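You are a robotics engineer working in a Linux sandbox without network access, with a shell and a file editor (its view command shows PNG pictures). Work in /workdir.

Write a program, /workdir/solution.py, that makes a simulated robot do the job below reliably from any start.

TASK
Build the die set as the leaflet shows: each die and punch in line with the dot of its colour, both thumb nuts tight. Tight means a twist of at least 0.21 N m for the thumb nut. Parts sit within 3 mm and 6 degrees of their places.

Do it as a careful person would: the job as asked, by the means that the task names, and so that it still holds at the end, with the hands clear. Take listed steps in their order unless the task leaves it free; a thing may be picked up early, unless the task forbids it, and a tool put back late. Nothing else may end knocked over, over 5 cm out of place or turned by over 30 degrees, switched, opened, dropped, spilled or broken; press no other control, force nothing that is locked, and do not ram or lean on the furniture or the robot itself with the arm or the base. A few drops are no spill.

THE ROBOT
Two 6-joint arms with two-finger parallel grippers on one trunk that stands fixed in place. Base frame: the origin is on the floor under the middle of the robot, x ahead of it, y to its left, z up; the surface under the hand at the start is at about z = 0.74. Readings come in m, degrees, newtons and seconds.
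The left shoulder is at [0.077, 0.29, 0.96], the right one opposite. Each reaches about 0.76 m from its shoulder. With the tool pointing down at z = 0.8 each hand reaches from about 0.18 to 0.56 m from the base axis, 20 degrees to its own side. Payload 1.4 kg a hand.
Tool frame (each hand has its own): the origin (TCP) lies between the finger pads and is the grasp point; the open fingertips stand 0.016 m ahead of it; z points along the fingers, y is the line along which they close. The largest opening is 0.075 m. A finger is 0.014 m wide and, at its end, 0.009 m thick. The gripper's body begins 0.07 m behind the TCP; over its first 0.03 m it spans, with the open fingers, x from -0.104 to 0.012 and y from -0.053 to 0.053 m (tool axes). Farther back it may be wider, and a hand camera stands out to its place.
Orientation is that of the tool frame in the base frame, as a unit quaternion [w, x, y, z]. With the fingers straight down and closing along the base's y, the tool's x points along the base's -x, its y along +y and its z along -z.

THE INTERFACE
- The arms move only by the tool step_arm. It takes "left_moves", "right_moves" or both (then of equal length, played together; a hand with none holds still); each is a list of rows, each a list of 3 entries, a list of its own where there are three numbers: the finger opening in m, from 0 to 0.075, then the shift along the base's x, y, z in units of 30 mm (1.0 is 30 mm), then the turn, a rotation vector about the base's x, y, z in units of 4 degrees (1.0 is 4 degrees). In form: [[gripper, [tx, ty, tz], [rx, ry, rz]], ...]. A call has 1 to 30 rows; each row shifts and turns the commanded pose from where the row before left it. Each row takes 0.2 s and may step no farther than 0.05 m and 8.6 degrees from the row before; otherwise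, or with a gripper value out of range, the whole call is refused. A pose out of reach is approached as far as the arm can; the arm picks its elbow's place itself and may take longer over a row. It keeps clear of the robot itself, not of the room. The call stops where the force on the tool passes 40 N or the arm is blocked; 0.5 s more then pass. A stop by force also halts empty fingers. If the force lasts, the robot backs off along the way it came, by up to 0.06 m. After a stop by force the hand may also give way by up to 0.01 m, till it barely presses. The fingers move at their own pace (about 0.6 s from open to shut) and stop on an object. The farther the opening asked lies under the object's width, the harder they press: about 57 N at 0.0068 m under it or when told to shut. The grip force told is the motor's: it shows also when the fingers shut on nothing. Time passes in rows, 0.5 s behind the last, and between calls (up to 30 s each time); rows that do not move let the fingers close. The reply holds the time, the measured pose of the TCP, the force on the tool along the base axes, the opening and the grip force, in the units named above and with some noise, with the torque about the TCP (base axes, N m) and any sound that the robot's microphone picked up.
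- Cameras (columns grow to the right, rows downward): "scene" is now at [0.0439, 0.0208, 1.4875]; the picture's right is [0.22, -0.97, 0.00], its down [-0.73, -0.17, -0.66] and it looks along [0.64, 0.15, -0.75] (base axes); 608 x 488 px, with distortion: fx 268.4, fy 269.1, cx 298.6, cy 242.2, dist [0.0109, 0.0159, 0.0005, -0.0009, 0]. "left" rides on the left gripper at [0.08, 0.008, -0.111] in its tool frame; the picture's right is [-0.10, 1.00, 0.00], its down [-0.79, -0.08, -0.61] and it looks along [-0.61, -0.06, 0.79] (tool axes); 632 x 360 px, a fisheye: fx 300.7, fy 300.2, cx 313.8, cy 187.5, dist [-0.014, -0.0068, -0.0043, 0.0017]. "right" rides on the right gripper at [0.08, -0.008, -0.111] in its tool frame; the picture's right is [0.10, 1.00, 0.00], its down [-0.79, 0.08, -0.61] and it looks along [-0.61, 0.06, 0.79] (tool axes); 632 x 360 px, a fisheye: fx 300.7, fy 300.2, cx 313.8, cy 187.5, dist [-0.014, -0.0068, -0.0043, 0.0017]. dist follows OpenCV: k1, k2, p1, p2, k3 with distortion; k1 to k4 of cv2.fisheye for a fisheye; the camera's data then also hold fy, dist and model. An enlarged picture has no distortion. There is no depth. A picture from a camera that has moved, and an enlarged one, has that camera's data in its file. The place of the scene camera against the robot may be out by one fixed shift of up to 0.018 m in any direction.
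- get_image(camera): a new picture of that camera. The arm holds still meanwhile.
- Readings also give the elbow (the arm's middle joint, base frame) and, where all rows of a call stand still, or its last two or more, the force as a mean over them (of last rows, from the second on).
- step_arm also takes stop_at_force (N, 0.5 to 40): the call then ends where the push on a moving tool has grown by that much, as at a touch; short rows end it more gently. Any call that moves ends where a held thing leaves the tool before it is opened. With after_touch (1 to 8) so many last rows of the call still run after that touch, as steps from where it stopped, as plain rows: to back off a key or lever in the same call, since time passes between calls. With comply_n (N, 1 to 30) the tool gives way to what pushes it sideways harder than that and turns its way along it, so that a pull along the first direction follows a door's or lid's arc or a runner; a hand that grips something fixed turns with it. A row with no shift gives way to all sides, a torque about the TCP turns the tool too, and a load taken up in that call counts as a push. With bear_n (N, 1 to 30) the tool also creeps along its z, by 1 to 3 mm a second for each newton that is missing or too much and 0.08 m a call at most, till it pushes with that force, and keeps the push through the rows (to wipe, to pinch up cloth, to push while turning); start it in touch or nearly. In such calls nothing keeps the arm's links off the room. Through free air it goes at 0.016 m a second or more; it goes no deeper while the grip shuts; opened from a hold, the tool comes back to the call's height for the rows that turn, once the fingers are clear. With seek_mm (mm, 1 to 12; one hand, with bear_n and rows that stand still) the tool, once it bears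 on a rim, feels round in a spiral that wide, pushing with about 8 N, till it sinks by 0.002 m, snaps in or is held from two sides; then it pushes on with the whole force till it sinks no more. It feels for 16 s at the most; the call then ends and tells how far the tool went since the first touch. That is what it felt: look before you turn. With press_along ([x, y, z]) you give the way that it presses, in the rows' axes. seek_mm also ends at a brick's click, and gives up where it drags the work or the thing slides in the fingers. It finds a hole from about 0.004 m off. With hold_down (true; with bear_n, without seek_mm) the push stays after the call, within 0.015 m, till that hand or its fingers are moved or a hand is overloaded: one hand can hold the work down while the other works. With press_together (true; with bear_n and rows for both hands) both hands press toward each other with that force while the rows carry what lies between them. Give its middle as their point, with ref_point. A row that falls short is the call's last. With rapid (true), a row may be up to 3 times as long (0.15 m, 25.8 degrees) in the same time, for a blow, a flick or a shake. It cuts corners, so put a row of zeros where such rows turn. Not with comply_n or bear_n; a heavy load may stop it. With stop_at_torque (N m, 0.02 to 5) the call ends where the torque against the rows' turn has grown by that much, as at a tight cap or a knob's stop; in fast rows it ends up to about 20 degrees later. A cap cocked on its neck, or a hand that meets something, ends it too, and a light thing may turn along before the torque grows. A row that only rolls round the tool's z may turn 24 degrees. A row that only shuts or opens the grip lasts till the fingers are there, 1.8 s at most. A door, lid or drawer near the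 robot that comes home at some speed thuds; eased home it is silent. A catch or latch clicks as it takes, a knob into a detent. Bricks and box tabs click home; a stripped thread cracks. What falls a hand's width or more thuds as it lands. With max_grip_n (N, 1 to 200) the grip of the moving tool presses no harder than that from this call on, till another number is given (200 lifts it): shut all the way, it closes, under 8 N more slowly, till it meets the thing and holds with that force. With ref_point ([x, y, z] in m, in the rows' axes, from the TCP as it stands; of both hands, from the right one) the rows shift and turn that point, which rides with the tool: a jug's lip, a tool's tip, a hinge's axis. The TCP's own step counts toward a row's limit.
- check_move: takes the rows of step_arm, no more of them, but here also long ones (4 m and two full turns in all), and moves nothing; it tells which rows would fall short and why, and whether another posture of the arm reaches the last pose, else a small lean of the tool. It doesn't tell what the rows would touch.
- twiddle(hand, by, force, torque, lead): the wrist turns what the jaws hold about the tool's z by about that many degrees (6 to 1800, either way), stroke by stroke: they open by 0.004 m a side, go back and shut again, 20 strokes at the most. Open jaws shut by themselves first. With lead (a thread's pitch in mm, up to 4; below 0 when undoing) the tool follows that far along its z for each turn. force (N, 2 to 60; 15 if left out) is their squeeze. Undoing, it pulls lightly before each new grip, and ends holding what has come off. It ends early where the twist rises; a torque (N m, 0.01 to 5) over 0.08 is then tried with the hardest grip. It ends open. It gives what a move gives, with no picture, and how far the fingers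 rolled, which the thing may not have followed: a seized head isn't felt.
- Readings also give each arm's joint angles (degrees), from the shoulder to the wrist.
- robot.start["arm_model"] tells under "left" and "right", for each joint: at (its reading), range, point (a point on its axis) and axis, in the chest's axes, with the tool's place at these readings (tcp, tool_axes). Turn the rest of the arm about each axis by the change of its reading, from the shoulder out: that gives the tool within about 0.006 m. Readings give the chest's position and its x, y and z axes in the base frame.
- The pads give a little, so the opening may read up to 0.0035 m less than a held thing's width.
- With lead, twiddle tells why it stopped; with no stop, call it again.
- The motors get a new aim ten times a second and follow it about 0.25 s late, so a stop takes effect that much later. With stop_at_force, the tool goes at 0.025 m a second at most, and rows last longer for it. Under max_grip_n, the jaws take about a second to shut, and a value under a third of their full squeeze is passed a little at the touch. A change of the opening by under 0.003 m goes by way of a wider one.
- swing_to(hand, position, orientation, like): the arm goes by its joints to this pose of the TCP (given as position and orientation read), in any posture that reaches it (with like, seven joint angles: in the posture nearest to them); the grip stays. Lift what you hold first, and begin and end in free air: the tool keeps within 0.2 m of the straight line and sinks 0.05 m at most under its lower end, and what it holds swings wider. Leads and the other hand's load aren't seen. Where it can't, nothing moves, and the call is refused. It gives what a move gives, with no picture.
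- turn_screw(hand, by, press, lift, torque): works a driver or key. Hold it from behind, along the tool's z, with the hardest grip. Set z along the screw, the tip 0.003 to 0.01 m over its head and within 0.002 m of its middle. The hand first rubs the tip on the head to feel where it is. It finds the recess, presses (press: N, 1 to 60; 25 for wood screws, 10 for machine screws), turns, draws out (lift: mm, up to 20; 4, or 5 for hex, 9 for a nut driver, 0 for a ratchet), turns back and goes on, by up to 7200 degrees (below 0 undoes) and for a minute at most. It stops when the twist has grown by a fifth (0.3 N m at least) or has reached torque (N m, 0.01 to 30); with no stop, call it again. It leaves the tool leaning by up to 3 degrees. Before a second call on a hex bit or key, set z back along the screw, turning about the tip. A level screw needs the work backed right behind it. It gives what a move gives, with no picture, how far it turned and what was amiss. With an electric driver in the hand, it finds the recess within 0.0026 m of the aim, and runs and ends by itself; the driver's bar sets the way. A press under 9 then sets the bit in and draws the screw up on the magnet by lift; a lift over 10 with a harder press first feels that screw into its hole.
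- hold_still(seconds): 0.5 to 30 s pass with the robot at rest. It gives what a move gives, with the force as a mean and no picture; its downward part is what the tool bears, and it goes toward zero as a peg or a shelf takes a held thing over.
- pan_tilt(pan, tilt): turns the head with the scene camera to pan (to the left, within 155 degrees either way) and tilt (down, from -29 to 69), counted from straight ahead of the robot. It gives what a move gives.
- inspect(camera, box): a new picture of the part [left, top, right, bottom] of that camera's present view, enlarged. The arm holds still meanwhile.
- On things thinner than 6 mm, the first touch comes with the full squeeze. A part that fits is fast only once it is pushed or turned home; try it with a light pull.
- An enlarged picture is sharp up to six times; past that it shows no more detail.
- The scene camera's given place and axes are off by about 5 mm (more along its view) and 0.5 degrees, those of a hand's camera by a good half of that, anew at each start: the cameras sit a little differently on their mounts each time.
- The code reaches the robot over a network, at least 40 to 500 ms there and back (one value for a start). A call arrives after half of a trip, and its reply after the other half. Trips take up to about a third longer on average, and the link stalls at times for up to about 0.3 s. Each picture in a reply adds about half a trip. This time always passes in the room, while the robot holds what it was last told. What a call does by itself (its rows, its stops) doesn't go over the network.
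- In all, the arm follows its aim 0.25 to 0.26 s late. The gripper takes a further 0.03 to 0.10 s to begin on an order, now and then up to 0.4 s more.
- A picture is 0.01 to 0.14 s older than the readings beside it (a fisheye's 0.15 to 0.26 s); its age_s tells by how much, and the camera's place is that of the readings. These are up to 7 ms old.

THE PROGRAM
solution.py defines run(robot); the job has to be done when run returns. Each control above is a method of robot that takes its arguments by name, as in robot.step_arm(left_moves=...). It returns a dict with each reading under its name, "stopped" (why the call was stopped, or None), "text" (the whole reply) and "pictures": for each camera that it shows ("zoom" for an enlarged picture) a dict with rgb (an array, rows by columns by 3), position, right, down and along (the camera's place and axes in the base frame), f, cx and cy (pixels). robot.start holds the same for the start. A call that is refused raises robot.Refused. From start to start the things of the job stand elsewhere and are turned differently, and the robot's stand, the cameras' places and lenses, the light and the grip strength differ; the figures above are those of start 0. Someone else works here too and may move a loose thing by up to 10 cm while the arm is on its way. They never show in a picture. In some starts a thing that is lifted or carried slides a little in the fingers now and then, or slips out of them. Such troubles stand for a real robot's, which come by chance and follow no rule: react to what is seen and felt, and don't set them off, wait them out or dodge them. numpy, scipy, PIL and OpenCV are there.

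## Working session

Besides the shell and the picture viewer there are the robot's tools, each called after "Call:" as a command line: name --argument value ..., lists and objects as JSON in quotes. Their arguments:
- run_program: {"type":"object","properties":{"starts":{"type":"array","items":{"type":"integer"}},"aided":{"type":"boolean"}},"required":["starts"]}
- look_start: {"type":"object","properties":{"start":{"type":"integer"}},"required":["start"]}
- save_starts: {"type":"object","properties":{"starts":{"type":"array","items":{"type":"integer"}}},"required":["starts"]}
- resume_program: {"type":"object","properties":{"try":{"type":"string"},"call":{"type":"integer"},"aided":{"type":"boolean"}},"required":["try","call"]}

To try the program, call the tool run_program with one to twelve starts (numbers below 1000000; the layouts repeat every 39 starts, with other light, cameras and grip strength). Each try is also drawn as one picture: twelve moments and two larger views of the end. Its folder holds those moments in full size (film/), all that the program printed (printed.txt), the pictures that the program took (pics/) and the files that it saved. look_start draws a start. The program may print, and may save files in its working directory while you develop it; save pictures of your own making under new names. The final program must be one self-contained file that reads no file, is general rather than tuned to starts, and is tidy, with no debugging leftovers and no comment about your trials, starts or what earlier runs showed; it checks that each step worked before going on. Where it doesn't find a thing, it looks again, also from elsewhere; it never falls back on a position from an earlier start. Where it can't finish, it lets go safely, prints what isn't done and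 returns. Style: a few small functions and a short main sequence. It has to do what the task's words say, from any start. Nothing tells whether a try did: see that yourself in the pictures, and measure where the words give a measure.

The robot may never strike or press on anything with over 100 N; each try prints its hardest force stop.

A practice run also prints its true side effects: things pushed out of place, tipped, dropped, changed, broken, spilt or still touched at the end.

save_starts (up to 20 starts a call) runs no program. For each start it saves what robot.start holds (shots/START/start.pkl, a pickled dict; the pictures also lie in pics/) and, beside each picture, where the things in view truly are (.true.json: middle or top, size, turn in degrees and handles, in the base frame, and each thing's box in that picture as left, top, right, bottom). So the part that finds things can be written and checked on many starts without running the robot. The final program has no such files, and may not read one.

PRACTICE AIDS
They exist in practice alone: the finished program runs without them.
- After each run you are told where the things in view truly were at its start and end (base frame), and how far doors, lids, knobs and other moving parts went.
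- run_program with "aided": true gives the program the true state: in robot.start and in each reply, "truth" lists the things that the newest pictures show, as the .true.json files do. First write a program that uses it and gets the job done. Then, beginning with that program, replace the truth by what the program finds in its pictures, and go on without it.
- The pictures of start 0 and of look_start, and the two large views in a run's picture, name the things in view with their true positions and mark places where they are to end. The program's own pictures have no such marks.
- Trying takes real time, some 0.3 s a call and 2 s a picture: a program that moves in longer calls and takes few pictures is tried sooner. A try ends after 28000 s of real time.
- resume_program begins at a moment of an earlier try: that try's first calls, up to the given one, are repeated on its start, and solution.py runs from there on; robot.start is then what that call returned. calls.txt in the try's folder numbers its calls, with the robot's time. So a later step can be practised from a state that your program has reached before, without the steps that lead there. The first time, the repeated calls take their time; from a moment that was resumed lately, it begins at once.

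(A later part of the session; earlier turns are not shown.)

View /workdir/tmp/a.png

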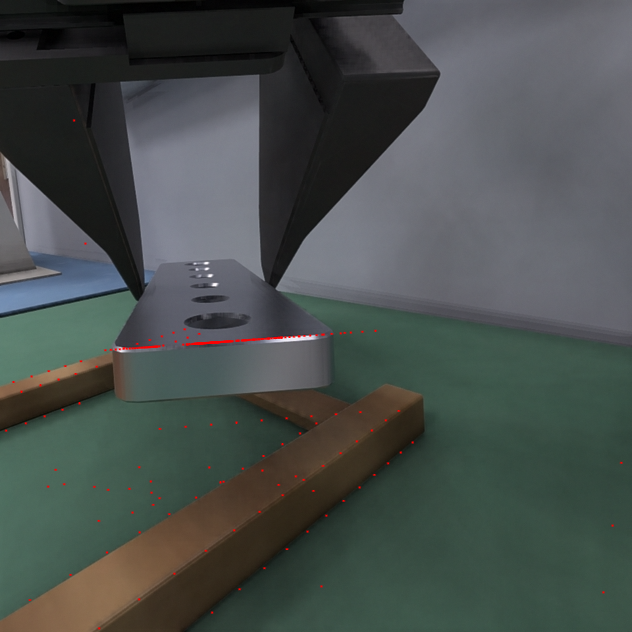

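```bash
cd /workdir && wc -l src/* && ls runs | tail -12
```

```text
   172 src/10_geometry.py
   161 src/20_shapes.py
   147 src/30_belief.py
   244 src/40_vision.py
   257 src/50_world.py
   326 src/60_arm.py
   252 src/70_plan.py
   374 src/80_job.py
    89 src/85_nuts.py
    37 src/90_main.py
  2059 total
031_start2
031_start4
031_start6
031_start8
032_start1
032_start14
032_start15
032_start16
032_start17
032_start19
032_start2
032_start6
```

```bash
cd /workdir && cat src/80_job.py
```

```text
# ---------------------------------------------------------------- looking

def corners_of(*things):
    return np.vstack([carry(thing.pose, thing.shape.corners) for thing in things])


def scene_picture(robot, area):
    size = np.array(robot.start["pictures"]["scene"]["rgb"].shape[1::-1]) - 1
    area = np.clip(area, 0, np.tile(size, 2)).round().astype(int).tolist()
    return robot.inspect(camera="scene", box=area)["pictures"]["zoom"]


def bench_view(robot, world):
    """A sharp view of the whole bench, taken with both arms out of the way."""
    for arm in world.arms:
        arm.park()
    lens, (depth, length), pictures = robot.start["pictures"]["scene"], world.bench_half / MM, []
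    for start in np.arange(-2, 2) * length / 2:
        part = box((-depth, depth), (start - 15, start + length / 2 + 15), (0, 50)).corners
        rays = carry(inv(world.head.pose) @ world.bench.pose, part)
        pixels = [lens["cx"], lens["cy"]] + lens["f"] * rays[:, :2] / rays[:, 2:]
        pictures.append(scene_picture(robot, np.r_[pixels.min(0), pixels.max(0)]))
    return mosaic(pictures, world.head)


def scan_bench(robot, world):
    """Finds the bench and all that is on it; returns the dots' places by colour."""
    picture = scene_picture(robot, [0, 0, 1e4, 1e4])
    world.head.put(None, camera_pose(picture), sigmas(10, 0.5))
    world.set_bench(as_view(picture, world.head))
    view = bench_view(robot, world)
    world.find_leaflet(view)
    for thing in world.kit:
        world.search(view, thing)
    world.find_rack(view)
    if not (world.base.found and world.holder.found):
        raise Trouble("the base or the holder is not in sight")
    return world.read_dots(view)


def survey(robot, world):
    for arm in world.arms:
        arm.see_fingers()
        arm.park()
    for pan, tilt in ((12, 55), (24, 50), (0, 60), (12, 45)):
        robot.pan_tilt(pan=pan, tilt=tilt)
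        with survived():
            return scan_bench(robot, world)
    raise Trouble("the kit is not found")


def take_turn(arm):
    for other in arm.world.arms:
        if other is not arm:
            other.park()


def go_to_best(arm, poses, costs=0):
    """Travels to the one of these tool poses that is easiest and has most room."""
    room = arm.room(arm.tool.rough_joints(poses), arm.world.solids(arm.held))
    arm.travel(arm.joints_to(poses[(costs + np.minimum(strain(arm, poses, 0), 99) - room / (2 * MM)).argmin()]))


def overlook(arm, spot, height, tilt=10, spin=0):
    """Takes the hand to where its camera looks down on the spot; the height is in mm, the angles in degrees."""
    shoulder = SHOULDER[:2] * [1, arm.side]
    azimuth, radius = np.arctan2(*(spot[:2] - shoulder)[::-1]), min(norm(spot[:2] - shoulder) - 30 * MM, 0.43)
    pose = (shift(*shoulder, BENCH_Z + height * MM) @ turn(Z, azimuth) @ shift(radius)
            @ turn(Z, spin * DEG * (radius < 0.43)) @ turn(Y, -tilt * DEG) @ DOWN)
    backs, ups = grid(np.arange(6) * 20 * MM, np.arange(3) * 20 * MM)
    take_turn(arm)
    go_to_best(arm, shift(-backs, 0, ups) @ pose, (backs + ups) / (20 * MM))


def look(arm, *things):
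    """Corrects the belief by a picture of the things, and by the plates and blocks that it shows."""
    world, view = arm.world, arm.view(corners_of(*things))
    seen = [world.observe(view, thing) for thing in things]
    for other in world.things():
        if other not in things and is_flat(other):
            world.observe(view, other)
    return all(seen)


def get_bearings(arm):
    """Calibrates an arm by looking at the base and the holder from high above."""
    base, holder = arm.world.base, arm.world.holder
    for thing, *stance in ((base, 230), (holder, 200), (base, 190, 0, 50), (base, 190, 20, -50)):
        with survived():
            overlook(arm, thing.pose[:3, 3], *stance)
            look(arm, thing)


def hand_views(world):
    """Wide views from the hands, over the base, the holder and along the bench."""
    along = carry(world.bench.pose, grid([0], np.linspace(-0.7, 0.7, 4) * world.bench_half[1], [0]).T)
    for spot in [world.base.pose[:3, 3], world.holder.pose[:3, 3], *along]:
        for arm in sorted(world.arms, key=lambda arm: -arm.side * spot[Y])[:1 + (abs(spot[Y]) < 0.15)]:
            with survived():
                overlook(arm, spot, 210, 0)
            yield arm.view(spot[None], least=360)


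def take_stock(robot, world, wanted):
    """Finds anew all that is not yet fitted; the wanted thing is looked for from elsewhere too."""
    def find(view, thing):
        return (thing.found and world.observe(view, thing, np.diag(sigmas([4, 4, 0], [0, 0, 3])))
                or world.search(view, thing))

    view = bench_view(robot, world)
    seen = [thing for thing in world.kit if not thing.fitted and find(view, thing)]
    doubted = wanted not in seen or wanted.mishaps % 3 == 2
    if doubted and not any(find(view, wanted) for view in hand_views(world)) and wanted not in seen:
        wanted.found = False
        raise Trouble(f"the {wanted} is nowhere to be seen")


# ---------------------------------------------------------------- picking and placing

STEEL = 73e3  # N per cubic metre
ASIDES = np.array([(0, 0), (0, 0), (1.5, 0), (-1.5, 0), (0, 1.5), (0, -1.5)]) * MM


def approach(arm, target, *things):
    """Travels to the pose that target() gives; where that is a narrow place, looks at the things before going in."""
    rungs = arm.way_out(arm.joints_to(target()), arm.world.solids(arm.held))
    if len(rungs) > 4:
        arm.travel(rungs[-1])
        look(arm, *things)
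    arm.travel(arm.joints_to(target()))


def grips(arm, thing):
    return -4.5 * MM < arm.width - grip_width(thing) < 2.5 * MM


def pick(arm, thing, grasp):
    lift = lift_for(arm.world, thing, thing.pose)
    take_turn(arm)
    arm.opening = grip_width(thing, grasp) + PICK_GAP
    approach(arm, lambda: up(lift, thing.pose @ grasp), thing)
    for height, within in ((14 * MM, 3 * MM), (0, 2 * MM)):
        if not look(arm, thing):
            raise Trouble(f"the {thing} is not where it was")
        arm.settle(up((arm.tool.pose - thing.pose @ grasp)[Z, 3], thing.pose @ grasp), within, 5 * MM)
        arm.slide(up(height, thing.pose @ grasp))
    look(arm, thing)
    arm.settle(thing.pose @ grasp, 1 * MM, 1 * MM, tries=3)
    arm.grip(0.0)
    if not grips(arm, thing):
        raise Trouble(f"the grip on the {thing} failed")
    take_hold(arm, thing)
    arm.rise(lift)
    if not see_hold(arm, arm.view(corners_of(thing), 130)):
        raise Trouble(f"the {thing} is not seen in the hand")


def take_hold(arm, thing):
    """Lets the thing ride on the hand, centred between the pads."""
    thing.hand_to(arm.tool)
    roll, skew = abs(thing.local[Y, Z]) / DEG, abs(thing.local[Y, X]) / DEG * is_flat(thing)
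    if is_flat(thing):
        thing.local = inv(squared(inv(thing.local)))
        arm.tool.load = STEEL * thing.shape.solids[0].hull.volume, thing.local[:3, 3]
    slide, pitch = 0.5 + skew / 6, 2 + skew / 6
    thing.loosen(thing.slack(sigmas([slide, 2.5, slide], [2.5 + roll, pitch, 2.5]), PINCH))
    middle = [(x, 0, z) for x in ((-0.05, 0.05) if is_flat(thing) else (0,)) for z in (0, thing.shape.height)]
    thing.pin(arm.tool, middle, Y, 0.0, 0.3 * MM + thing.shape.height * max(roll + skew / 4 - 3, 0) * DEG / 3)
    arm.held = thing


def see_hold(arm, view, may_swing=True):
    """Sees how the thing sits in the fingers, where it may have slid; tells whether it is there."""
    sinking = np.r_[arm.tool.pose[Z, :3] * [2.5, 0, 2.5] * MM, 0, 0, 0]
    slack = np.c_[arm.held.slack(sigmas([0.7, 0.2, 0.7], [0.5, 8 * may_swing, 0.5]), PINCH), sinking]
    return any(arm.world.observe(view, arm.held, slack * wider) for wider in (1, 3))


def plan_release(arm, goal):
    """The variant of the goal pose that suits the true hold best, and the height to let go at."""
    thing = arm.held
    hold, variants = arm.tool.seen_from(thing)[0], symmetries(thing, 2)
    for drop in (goal.drop, goal.drop + 3 * MM):
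        (costs,), (heights,) = release_costs(arm, thing, hold[None], goal._replace(drop=drop), arm.world.solids(thing),
                                             variants, 0.3 * MM)
        if costs.min() < np.inf:
            return goal._replace(pose=goal.pose @ variants[costs.argmin()]), heights[costs.argmin()]
    raise Trouble(f"the {thing} cannot be put down as it is held")


def tool_for(arm, goal, height):
    return up(height, placed(goal)) @ arm.tool.seen_from(arm.held)[0]


def height_over(thing, goal):
    """How far the thing, or a plate's higher end, is above the goal."""
    feet = np.outer(PILLARS, [MM * is_flat(thing), 0, 0])
    return (carry(thing.pose, feet) - carry(placed(goal), feet))[:, Z].max()


def look_at_work(arm, goal):
    """Sees how the thing is held and where it is to go. Over the bare bench, the hold need not be seen."""
    thing, world = arm.held, arm.world
    view = arm.view(corners_of(thing, *[goal.frame] * bool(goal.frame)))
    guided = is_round(thing) and height_over(thing, goal) < goal.entry - 28 * MM
    if not see_hold(arm, view, not guided) and goal.frame:
        raise Trouble(f"the {thing} is not seen in the hand")
    return [other for other in world.things() if other is not thing and is_flat(other) and world.observe(view, other)]


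def bring_over(arm, goal):
    """Carries the thing over its goal and makes sure of the place; from the side, if the thing itself hides it."""
    def over(aside=0.0):
        return tool_for(arm, goal, goal.entry + 18 * MM) @ shift(0, aside)

    approach(arm, over, goal.frame or arm.held)
    if not look_at_work(arm, goal) and goal.frame:
        go_to_best(arm, over(np.array([-35, 35]) * MM))
        if not look_at_work(arm, goal):
            raise Trouble(f"the {goal.frame} is not where it was")
        arm.travel(arm.joints_to(over()))


def line_up(arm, goal, height):
    foot = arm.held.seen_from(arm.tool)[0][:3, 3]
    arm.settle(tool_for(arm, goal, height), 1 * MM, 1.5 * MM, foot, tries=3)
    look_at_work(arm, goal)
    arm.settle(tool_for(arm, goal, height), 0.7 * MM, 2 * MM, foot)


def work_down(arm, goal, release):
    """Lowers the held thing by stages, stirring it where it catches; returns the height at which it ends."""
    height, step, stuck = height_over(arm.held, goal), 10 * MM, 0
    while height > release + 1.5 * MM and stuck < 3:
        stage = max(release - 0.5 * MM, height - step)
        arm.slide(tool_for(arm, goal, stage), 5 * MM, free=False)
        if stuck:
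            arm.stir((0.5 + 1.5 * stuck) * MM)
        look_at_work(arm, goal)
        height = height_over(arm.held, goal)
        stuck = stuck + 1 if height > stage + 2 * MM else 0
        step = 6 * MM if stuck else 18 * MM
    return height


def lower(arm, goal, release):
    """Brings the held thing down to where it is let go; if it will not go, backs off and tries a little aside."""
    height = goal.entry
    for aside in ASIDES:
        aim = goal._replace(pose=shift(*aside) @ goal.pose)
        line_up(arm, aim, height + 4 * MM)
        height = work_down(arm, aim, release)
        if height < release + 3 * MM or not goal.frame:
            return
    raise Trouble(f"the {arm.held} does not go in")


def put(arm, goal):
    thing, world = arm.held, arm.world
    goal, release = plan_release(arm, goal)
    bring_over(arm, goal)
    try:
        lower(arm, goal, release)
    except Trouble:
        arm.rise(max(goal.entry + 15 * MM - height_over(thing, goal), 0))
        raise
    if is_flat(thing):
        pose, arm.tool.load = arm.tool.pose, NO_LOAD
        arm.slide(pose, free=False)
    arm.grip(max(grip_width(thing), arm.width + 1 * MM) + RELEASE_GAP)
    arm.held = None
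    if goal.frame:
        thing.put(goal.frame, goal.pose, sigmas([0.5, 0.5, 0.3], 0.5))
    else:
        thing.hand_to(None)
        topple = abs(np.sin(2 * lean(goal.pose)))
        thing.loosen(np.diag(sigmas(1.5 + 6 * topple, 2 + 20 * topple)))
    arm.rise(max(25 * MM, goal.entry - release))
    view = arm.view(corners_of(thing, *[goal.frame] * bool(goal.frame)))
    if goal.frame:
        world.observe(view, goal.frame)
    if not world.observe(view, thing, np.diag(sigmas([1.5, 1.5, 2 + release / MM / 2], 4))):
        raise Trouble(f"the {thing} is not where it was put")


def is_at(thing, goal):
    """Whether the thing is at its goal; a nut may be lower on its thread."""
    pose = inv(placed(goal)) @ thing.pose
    if thing.kind == "nut":
        pose[Z, 3] = max(pose[Z, 3], 0)
    return thing.found and norm(pose[:3, 3]) < 2.5 * MM and lean(pose) < 5 * DEG


def let_go(arm):
    """Opens the hand and takes it up and out of the work."""
    if arm.held:
        arm.held.hand_to(None)
        arm.held.found, arm.held, arm.tool.load = False, None, NO_LOAD
    if arm.opening < arm.width + 1 * MM:
        arm.grip(min(arm.width + RELEASE_GAP, FULL_OPENING))
    arm.retreat()


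def set_aside(arm, goal):
    """Puts down what the hand still grips, where it is easy to get from there to the goal."""
    arm.grip(0.0)
    if grips(arm, arm.held):
        arm.retreat()
        move = best_stop([Picks(arm, arm.held, None, arm.world.solids(arm.held))], goal)
        if not move.goal:
            raise Trouble(f"there is no place for the {arm.held}")
        put(arm, move.goal)


def free_hand(arm, goal=None):
    for _ in range(2):
        with survived():
            if arm.held:
                set_aside(arm, goal)
    let_go(arm)


def recover(robot, world, thing):
    """Frees the hands and looks at everything anew; if mishaps go on, calibrates the arms anew too."""
    for arm in world.arms:
        free_hand(arm, thing.goal)
    for arm in world.arms if thing.mishaps % 4 == 3 else ():
        world.belief.fade(arm.tool.offset, np.ones(6), np.full(6, 1 * DEG))
        get_bearings(arm)
    take_stock(robot, world, thing)


def install(robot, world, thing, goal, in_order=True):
    """Brings the thing to its goal; after a mishap, starts afresh from a new look at the bench."""
    thing.goal, thing.fitted = goal, False
    for _ in range(9):
        try:
            if not (in_order and thing.found):
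                recover(robot, world, thing)
            if not is_at(thing, goal):
                move = next_move(world, thing, goal)
                pick(move.arm, thing, move.grasp)
                put(move.arm, move.goal)
            in_order, thing.fitted = True, is_at(thing, goal)
            if thing.fitted:
                return
        except Trouble as trouble:
            print(trouble)
            in_order, thing.mishaps = False, thing.mishaps + 1
    raise Trouble(f"the {thing} is not in its place")


def steps(world, dots):
    """The leaflet's steps: each thing with its goal."""
    def goal(x, z, entry, drop, frame=world.base):
        return Goal(frame, shift(x * MM, 0, z * MM), entry * MM, drop * MM)

    punch_plate = world.parts("punch plate")[0]
    for colour, x in sorted(dots.items(), key=lambda dot: abs(dot[1])):
        yield world.parts("die", colour)[0], goal(x, 12, 12, 3)
    for spacer, x in zip(world.parts("spacer"), PILLARS):
        yield spacer, goal(x, 24, 104, 45)
    yield world.parts("stripper plate")[0], goal(0, 40, 88, 30)
    for spring, x in zip(world.parts("spring"), PILLARS):
        yield spring, goal(x, 48, 80, 20)
    yield punch_plate, goal(0, 80, 48, 6)
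    way = np.sign(punch_plate.seen_from(world.base)[0][X, X])
    for colour, x in dots.items():
        yield world.parts("punch", colour)[0], goal(way * x, -41, 51, 27, punch_plate)
    yield world.parts("top plate")[0], goal(0, 100, 28, 3)
    for nut, x in zip(world.parts("nut"), PILLARS):
        yield nut, goal(x, 119.5, 8.5, 3)
```

```bash
cd /workdir && cat src/40_vision.py && sed -n 1,140p src/50_world.py
```

```text
# ---------------------------------------------------------------- fitting shapes to pictures

BENCH_RGB, UNPAINTED = np.array([85, 125, 110]), (200, 0, 140)
PAINTS = {  # ranges of hue, saturation and brightness, with the bench balanced to BENCH_RGB
    "bench": ((140, 180), (0.2, 0.45), (0.15, 1)),
    "green": ((105, 148), (0.27, 1), (0.15, 1)),
    "red": ((-25, 11), (0.28, 1), (0.15, 1)),
    "yellow": ((36, 65), (0.3, 1), (0.3, 1)),
    "blue": ((205, 238), (0.42, 1), (0.2, 1)),
    "purple": ((243, 300), (0.25, 1), (0.08, 1)),
    "orange": ((10, 33), (0.6, 1), (0.25, 1)),
    "bronze": ((12, 95), (0.25, 1), (0.05, 1)),
    "black": ((180, 300), (0, 0.6), (0, 0.45)),
    "silver": ((185, 300), (0, 0.45), (0.25, 1)),
}
Fit = namedtuple("Fit", "score pose information pull")
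NO_FIT = Fit(0.0, None, None, None)


def camera_pose(picture):
    sides = np.array([picture["right"], picture["down"], picture["along"]]).T
    return make_pose(picture["position"], Rotation.from_matrix(sides))


def hidden(points, eye, bodies):
    """Which points cannot be seen from the eye; each body is given by its planes."""
    planes = np.array(bodies)
    at_eye = planes[..., :3] @ eye + planes[..., 3] + 0.3 * MM
    slope = np.tensordot(points - eye, planes[..., :3], (1, 2))
    crossing = -at_eye / np.where(slope == 0, 1e-12, slope)
    enters = np.where(slope < 0, crossing, 0).max(2)
    leaves = np.where(slope < 0, 1, crossing).min(2)
    return (enters < np.minimum(leaves, 1)).any(1)


def window_mean(images, numbers, pixels, reach):
    """The mean of the windows round these pixels, each cut from its own half-size image."""
    total = np.zeros((2 * reach + 1, 2 * reach + 1), np.float32)
    for number, (u, v) in zip(numbers, (pixels / 2 - reach).round().astype(int).tolist()):
        top, left = max(-v, 0), max(-u, 0)
        window = images[number][v + top:max(v + len(total), 0), u + left:max(u + len(total), 0)]
        total[top:top + window.shape[0], left:left + window.shape[1]] += window
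    return total / len(pixels)


class View:
    """A picture without distortion, and the frame of its camera."""

    def __init__(self, rgb, focal, centre, camera):
        self.rgb, self.focal, self.centre, self.camera = rgb, focal, np.array(centre), camera
        self.size, self.masks = np.array(rgb.shape[1::-1]), {}
        self.image = cv2.GaussianBlur(255 * (rgb.astype(np.float32) / 255) ** 0.75, (0, 0), 0.7)

    def project(self, points):
        return self.centre + self.focal * points[..., :2] / np.maximum(points[..., 2:], 0.01)

    def on_level(self, pixels, z):
        """Where the rays through these pixels meet the height z."""
        pose = self.camera.pose
        rays = np.c_[(pixels - self.centre) / self.focal, np.ones(len(pixels))] @ pose[:3, :3].T
        return pose[:3, 3] + rays * (z - pose[Z, 3]) / rays[:, 2:]

    def shows(self, points, bodies):
        pixels = self.project(points)
        return ((pixels > 3) & (pixels < self.size - 4)).all(1) & ~hidden(points, np.zeros(3), bodies)

    @cached_property
    def hsv(self):
        smooth = cv2.GaussianBlur(self.rgb.astype(np.float32) / 255, (0, 0), 0.8)
        hue, saturation, value = cv2.split(cv2.cvtColor(smooth, cv2.COLOR_RGB2HSV))
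        bench = (np.abs(hue - 160) < 22) & (np.abs(saturation - 0.32) < 0.12) & (value > 0.2)
        if bench.mean() > 0.03:
            gain = BENCH_RGB / 255 / np.median(smooth[bench][::7], axis=0)
            smooth *= gain / gain.mean() * np.clip(gain.mean(), 0.7, 1.3)
        return cv2.split(cv2.cvtColor(np.minimum(smooth, 1), cv2.COLOR_RGB2HSV))

    def mask(self, paint):
        if paint not in self.masks:
            ((low, high), saturations, values), (hue, saturation, value) = PAINTS[paint], self.hsv
            fits = ((hue >= low) & (hue <= high)) | (hue >= low + 360)
            if saturations[0] == 0:
                fits |= saturation < 0.14
            for channel, (least, most) in ((saturation, saturations), (value, values)):
                fits &= (channel >= least) & (channel <= most)
            self.masks[paint] = fits.astype(np.uint8)
        return self.masks[paint]

    def share(self, paint, points):
        """The share of these points, or of each set of them, that is seen on that paint."""
        pixels = np.clip(self.project(points).round().astype(int), 0, self.size - 1)
        return self.mask(paint)[pixels[..., 1], pixels[..., 0]].mean(-1)

    @cached_property
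    def ridges(self):
        """At half size and for eight directions, how near each pixel is to an edge across it."""
        small = cv2.resize(self.image, None, fx=0.5, fy=0.5, interpolation=cv2.INTER_AREA)
        dx, dy = (cv2.Sobel(small, cv2.CV_32F, *order) / 8 for order in ((1, 0), (0, 1)))
        across = [norm(dx * float(np.cos(a)) + dy * float(np.sin(a)), axis=2) for a in np.arange(8) * np.pi / 8]
        maps = []
        for k in range(8):
            strength = np.maximum(across[k] - across[k - 4], 0)
            near = cv2.GaussianBlur(cv2.dilate(strength / (strength + 6), np.ones((3, 3))), (0, 0), 1)
            maps.append(near - 0.7 * cv2.blur(near, (21, 21)))
        return maps

    def edges_near(self, pixels, normals, reach):
        """For each pixel, the place and strength of the likeliest edge along its normal."""
        steps = np.arange(-reach - 1, reach + 1.1, 0.5)
        probes = pixels[:, None] + steps[:, None] * normals[:, None]
        tangents = normals[:, None, ::-1] * [1, -1]
        profile = sum(cv2.remap(self.image, (probes + aside * tangents).astype(np.float32), None, cv2.INTER_LINEAR,
                                borderMode=cv2.BORDER_REPLICATE) for aside in (-1, 0, 1)) / 3
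        slope, steps = norm(profile[:, 2:] - profile[:, :-2], axis=2), steps[2:-2]
        before, here, after = slope[:, :-2], slope[:, 1:-1], slope[:, 2:]
        worth = np.sqrt(here) * (here >= before) * (here >= after) * np.exp(-0.7 * (steps / reach) ** 2)
        best = np.arange(len(pixels)), worth.argmax(1)
        bend = np.minimum(before[best] - 2 * here[best] + after[best], -1e-6)
        offsets = steps[best[1]] + np.clip(0.25 * (before[best] - after[best]) / bend, -0.5, 0.5)
        return pixels + offsets[:, None] * normals, here[best] * (worth[best] > 0)


def as_view(picture, camera):
    return View(picture["rgb"], picture["f"], (picture["cx"], picture["cy"]), camera)


class Fitter:
    """Fits a shape to a view. Poses are in the camera's frame: the guess, nudged by root @ whims."""
    EDGE_SLACK, SHARP = 0.15 * MM, 3.0

    def __init__(self, view, shape, paint, guess, doubt, bodies):
        self.view, self.shape, self.paint, self.guess, self.bodies = view, shape, paint, guess, bodies
        spreads, ways = np.linalg.eigh(doubt)
        self.root = ways * np.sqrt(np.maximum(spreads, 0))
        self.choose_edges(np.zeros(6))

    def pose(self, whims):
        return nudge(self.guess, self.root @ whims)

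    def visible(self, pose, points):
        bevels = np.array([0, 0, 0, 0.5 * MM * bool(self.shape.profiles)])
        own = [solid.planes @ inv(pose) + bevels for solid in self.shape.solids]
        return self.view.shows(carry(pose, points), self.bodies + own)

    def choose_edges(self, whims):
        pose = self.pose(whims)
        points, tangents, numbers = self.shape.outline(inv(pose)[:3, 3])
        shown = self.visible(pose, points)
        self.points, self.tangents = points[shown], tangents[shown]
        self.members = numbers[shown, None] == np.unique(numbers[shown])
        return len(self.points) >= 12

    def linearise(self, whims):
        """The edge points' pixels and normals, and how far a twist moves them along these."""
        pose = self.pose(whims)
        points = carry(pose, self.points)
        pixels = self.view.project(points)
        along = self.view.project(points + 0.1 * MM * self.tangents @ pose[:3, :3].T) - pixels
        normals = along[:, ::-1] * [1, -1] / (norm(along, axis=1, keepdims=True) + 1e-12)
        depth = points[:, 2:]
        push = self.view.focal / depth * np.c_[normals, -(normals * points[:, :2]).sum(1, keepdims=True) / depth]
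        return pixels, normals, np.c_[push, np.cross(points - pose[:3, 3], push)]

    def solve(self, whims, targets, trust, scale):
        """Robust steps that draw the edge points to their targets; each edge may be a little off as a whole."""
        slack = 0.15 + self.EDGE_SLACK * self.view.focal / self.guess[Z, 3]
        share = self.members @ np.minimum(1, 10 / self.members.sum(0))
        unknowns = np.r_[whims, np.zeros(self.members.shape[1])]
        for step in range(4):
            pixels, normals, jacobian = self.linearise(unknowns[:6])
            design = np.c_[jacobian @ self.root, slack * self.members]
            misses = ((targets - pixels) * normals).sum(1) - design[:, 6:] @ unknowns[6:]
            weights = trust * share / (1 + (misses / (scale * (2 if step == 0 else 1))) ** 2) / scale ** 2
            normal = design.T @ (design * weights[:, None]) + np.eye(len(unknowns))
            change = np.linalg.solve(normal, design.T @ (weights * misses) - unknowns)
            unknowns, misses = unknowns + change, misses - design @ change
        full = np.c_[jacobian, design[:, 6:]]
        inner = full.T @ (full * weights[:, None])
        information = inner[:6, :6] - inner[:6, 6:] @ np.linalg.solve(normal[6:, 6:], inner[6:, :6])
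        seen = np.c_[jacobian, design[:, 6:]].T @ (weights * (misses + design @ unknowns))
        pull = seen[:6] - inner[:6, 6:] @ np.linalg.solve(normal[6:, 6:], seen[6:])
        return unknowns, misses, information, pull

    def refine(self, whims, reach, paint_wanted):
        noise = 0.3 + 0.04 * MM * self.view.focal / self.guess[Z, 3]
        for step, span in enumerate(np.geomspace(reach, 2 + 2 * noise, 5)):
            if step in (0, 3) and not self.choose_edges(whims):
                return NO_FIT
            targets, strengths = self.view.edges_near(*self.linearise(whims)[:2], span)
            trust = strengths ** 2 / (strengths ** 2 + (1.5 * self.SHARP) ** 2)
            scale = noise if step == 4 else max(noise, span / 4)
            unknowns, misses, information, pull = self.solve(whims, targets, trust, scale)
            whims = unknowns[:6]
        held, pose = (strengths > self.SHARP) & (np.abs(misses) < 1.6 * noise), self.pose(whims)
        score = held.mean() - 0.004 * whims @ whims - 0.02 * np.mean(unknowns[6:] ** 2)
        return Fit(score * min(1.0, self.paint_share(pose) / paint_wanted), pose, information, pull)

    def painted(self, pose):
        return self.shape.painted[self.visible(pose, self.shape.painted) & bool(self.paint)]

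    def paint_share(self, pose):
        points = self.painted(pose)
        return self.view.share(self.paint, carry(pose, points)) if len(points) else 1.0

    def votes(self, whims, reach, painted):
        """How well the outline matches for each shift of it, in steps of two pixels."""
        pixels, normals, _ = self.linearise(whims)
        ways = np.round(np.arctan2(normals[:, 1], normals[:, 0]) * 8 / np.pi).astype(int) % 8
        votes = window_mean(self.view.ridges, ways, pixels, reach)
        if len(painted):
            spots = self.view.project(carry(self.pose(whims), painted))
            votes += 0.4 * window_mean([self.view.mask(self.paint)[::2, ::2]], [0] * len(spots), spots, reach)
        return pixels, votes

    def starts(self, slides, count):
        """The likeliest poses when the guess may be far off; slides maps whims to the shift in the picture."""
        reach = int(min(1.7 * norm(slides, 2), 90)) + 2
        steps = np.moveaxis(np.mgrid[-reach:reach + 1, -reach:reach + 1][::-1], 0, -1) * 2.0
        penalty = 0.006 * (steps @ inv(slides @ slides.T + 4 * np.eye(2)) * steps).sum(2)
        unslide = np.eye(6) - np.linalg.pinv(slides) @ slides
        found, painted = [], self.painted(self.guess)
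        for whims in np.r_[np.zeros((1, 6)), np.random.default_rng(0).normal(size=(count, 6)) * 1.2] @ unslide:
            pixels, votes = self.votes(whims, reach, painted)
            votes = votes - penalty - 0.003 * whims @ whims
            best = np.unravel_index(votes.argmax(), votes.shape)
            found.append((votes[best], whims + np.linalg.pinv(slides) @ steps[best], pixels + steps[best]))
        found.sort(key=lambda entry: -entry[0])
        return [self.solve(whims, targets, 1.0, 3.0)[0][:6] for _, whims, targets in found[:1 + min(count // 8, 2)]]

    def run(self, paint_wanted=0.5):
        """The best fit; it scores less where a smaller share than is wanted shows the paint."""
        if len(self.points) < 12:
            return NO_FIT
        _, normals, jacobian = self.linearise(np.zeros(6))
        moves = jacobian @ self.root
        spread = np.sqrt((moves ** 2).sum(1).mean())
        starts = [np.zeros(6)]
        if spread > 2:
            slides = np.linalg.solve(normals.T @ normals + 0.1 * np.eye(2), normals.T @ moves)
            warp = np.sqrt(((moves - normals @ slides) ** 2).sum(1).mean())
            starts = self.starts(slides, int(min(warp ** 2, 50)))
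        fits = [self.refine(whims, np.clip(3 + 2 * spread, 4, 7), paint_wanted) for whims in starts]
        return max(fits, key=lambda fit: fit.score)


# ---------------------------------------------------------------- the bench and what is on it

COLOURS = ("green", "red", "yellow", "blue")
KIT = ([("base", "silver"), ("holder", "silver"), ("punch plate", "silver"), ("stripper plate", "black"),
        ("top plate", "orange")] + list(product(("die", "punch"), COLOURS))
       + 2 * [("spacer", "bronze"), ("spring", "purple"), ("nut", "black")])
STAND = box((-200, 168), (-430, 430), (860, 892))
FURNITURE = [box(xs, (-1200, 1200), zs) for xs, zs in (  # about the bench's middle: its top, the wall, the window sill
    ((-225, 600), (-30, 0)), ((230, 600), (0, 700)), ((160, 600), (211, 261)))]
GOOD_FIT, FIRM_FIT, SURE_FIT = 0.45, 0.58, 0.62
NO_SLACK = np.zeros((6, 1))
Rest = namedtuple("Rest", "parent local spread")


def is_plate(thing):
    return thing.kind.endswith("plate")


def is_flat(thing):
    return is_plate(thing) or thing.kind in ("base", "holder")


def is_over(flat, point):
    return (np.abs(carry(inv(flat.pose), point[None])[0, :2]) < flat.shape.solids[0].corners[:, :2].max(0)).all()


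def on_floor(shape, attitude, z):
    """The attitude, raised or lowered till the shape rests at the height z."""
    return shift(z=z - carry(attitude, shape.corners)[:, Z].min()) @ attitude


class World:
    def __init__(self):
        self.belief, self.arms = Belief(), []
        self.kit = [Thing(self.belief, kind, paint) for kind, paint in KIT]
        self.base, self.holder = self.kit[:2]
        self.leaflet, self.rack = Thing(self.belief, "leaflet", "bench"), Thing(self.belief, "rack")
        self.head, self.bench, self.bench_half = Frame(self.belief), Frame(self.belief), None
        self.seat_rows = {"die": 0, "punch": 0}

    def things(self):
        return [thing for thing in self.kit + [self.leaflet, self.rack] if thing.found]

    def parts(self, kind, paint=None):
        return [thing for thing in self.kit if thing.kind == kind and paint in (None, thing.paint)]

    def solids(self, but):
        """(solid, pose) pairs for the furniture and all things but one."""
        poses = [([STAND], np.eye(4)), (FURNITURE, self.bench.pose)][:1 + (self.bench_half is not None)]
        poses += [(thing.shape.solids, thing.pose) for thing in self.things() if thing is not but]
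        return [(solid, pose) for solids, pose in poses for solid in solids]

    def bodies(self, origin, but):
        """The planes of all that can block the sight, in the frame of the origin."""
        hands = [(solid, pose) for arm in self.arms for pose in [arm.tool.pose] for solid in arm.blinds()]
        return [solid.planes @ inv(pose) @ origin for solid, pose in self.solids(but) + hands]

    def fit(self, view, thing, bodies=None, slack=NO_SLACK, wider=1):
        guess, jacobian = thing.seen_from(view.camera)
        added = jacobian[:, thing.slot] @ slack
        doubt = wider ** 2 * jacobian @ self.belief.cov @ jacobian.T + added @ added.T
        held = isinstance(thing.parent, Tool)
        return Fitter(view, thing.shape, None if held else thing.paint, guess, doubt,
                      bodies or self.bodies(view.camera.pose, thing)).run(0.5 if bodies else 0.3)

    def accept(self, view, thing, fit):
        self.belief.learn(thing.seen_from(view.camera)[1], fit.information, fit.pull)

    def observe(self, view, thing, slack=NO_SLACK):
        """Corrects the belief by the thing's edges; tells whether it was seen. It may have moved by the slack."""
        fit = self.fit(view, thing)
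        if fit.score < 0.68:
            moved = self.fit(view, thing, slack=slack, wider=2)
            if moved.score > max(fit.score + 0.12, GOOD_FIT + 0.05):
                fit = moved
                thing.loosen(slack)
        seen = fit.score > FIRM_FIT or (
            fit.score > GOOD_FIT and norm(gap(fit.pose, thing.seen_from(view.camera)[0])[:3]) < 3 * MM)
        if seen:
            self.accept(view, thing, fit)
        return seen

    def set_bench(self, view):
        """Finds the bench as the largest patch of its colour."""
        mask = cv2.morphologyEx(view.mask("bench"), cv2.MORPH_OPEN, np.ones((3, 3)))
        if mask.mean() < 0.02:
            raise Trouble("the bench is not in sight")
        middle, (length, depth), yaw = footprint(view.on_level(max(contours(mask), key=cv2.contourArea), BENCH_Z))
        self.bench.put(None, shift(*middle, BENCH_Z) @ turn(Z, yaw % np.pi - np.pi / 2), np.zeros(6))
        self.anchor(self.bench, view.camera)
        self.bench_half = np.array([depth, length]) / 2

    def find_leaflet(self, view):
        """The leaflet stands where its border has the bench's colour outside, but not inside."""
        x, y, yaw = np.meshgrid(np.arange(-60, 61, 8), np.arange(-140, 141, 8), np.arange(-12, 13, 2))
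        poses = (shift(x * MM, y * MM) @ turn(Z, yaw * DEG)).reshape(-1, 4, 4)
        seen = inv(view.camera.pose) @ self.bench.pose @ poses
        outside, inside = (view.share("bench", carry(seen, leaflet_border(margin))) for margin in (7, -7))
        self.leaflet.put(self.bench, poses[(outside - inside).argmax()], sigmas([5, 6, 0], [0, 0, 1.2]))
        self.leaflet.found = True
        self.observe(view, self.leaflet)

    def on_bench(self, points, margin=0.0):
        return (np.abs(carry(inv(self.bench.pose), points)[..., :2]) < self.bench_half - margin).all(-1)

    def patches(self, view, thing):
        """Outlines of what has the thing's paint and is not explained by something else."""
        mask, to_camera = view.mask(thing.paint).copy(), inv(view.camera.pose)

        def outline(pose, corners):
            return cv2.convexHull(view.project(carry(to_camera @ pose, corners)).astype(np.int32))

        pixels = np.mgrid[:view.size[0]:4, :view.size[1]:4].T
        over_bench = np.any([self.on_bench(view.on_level(pixels.reshape(-1, 2), BENCH_Z + z), 2 * MM)
                             for z in (0, 40 * MM)], axis=0)
        mask &= cv2.resize(over_bench.reshape(pixels.shape[:2]).astype(np.uint8), view.size)
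        for other in self.things():
            inside = cv2.fillConvexPoly(np.zeros_like(mask), outline(other.pose, other.shape.solids[0].corners), 1)
            if other is self.leaflet or other.paint == thing.paint or cv2.mean(mask, inside)[0] > 0.3:
                mask[inside > 0] = 0
        cv2.drawContours(mask, contours(cv2.morphologyEx(mask, cv2.MORPH_CLOSE, np.ones((3, 3)))), -1, 1, cv2.FILLED)
        brush = 17 if is_flat(thing) else 13 if thing.paint == "black" else 3
        return contours(cv2.morphologyEx(mask, cv2.MORPH_OPEN, cv2.getStructuringElement(cv2.MORPH_ELLIPSE, [brush] * 2)))

    def flat_rests(self, view, thing, patch):
        def resting_at(z):
            middle, _, yaw = footprint(view.on_level(patch, z + thing.shape.solids[0].corners[:, Z].max()))
            return shift(*middle, z) @ turn(Z, yaw)

        low, high = resting_at(BENCH_Z), resting_at(BENCH_Z + RAIL_TOP * MM)
        if not is_plate(thing):
            return [Rest(None, low @ turn(Z, flip), sigmas([10, 10, 0], [0, 0, 4])) for flip in (0, np.pi)]
        x, y, _ = np.abs(carry(inv(self.rack.pose) @ high, thing.shape.skin)).T / MM
        poses = [high if ((np.abs(x - 50) < 6) & (y < 105)).any() else low] if self.rack.found else [high, low]
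        return [Rest(None, pose, sigmas([8, 8, 3], [7, 4, 4])) for pose in poses]

    def round_rests(self, view, thing, patch, upright):
        spot = cv2.convexHull(patch)[:, 0]
        spot = np.array([cv2.minEnclosingCircle(spot)[0]])
```

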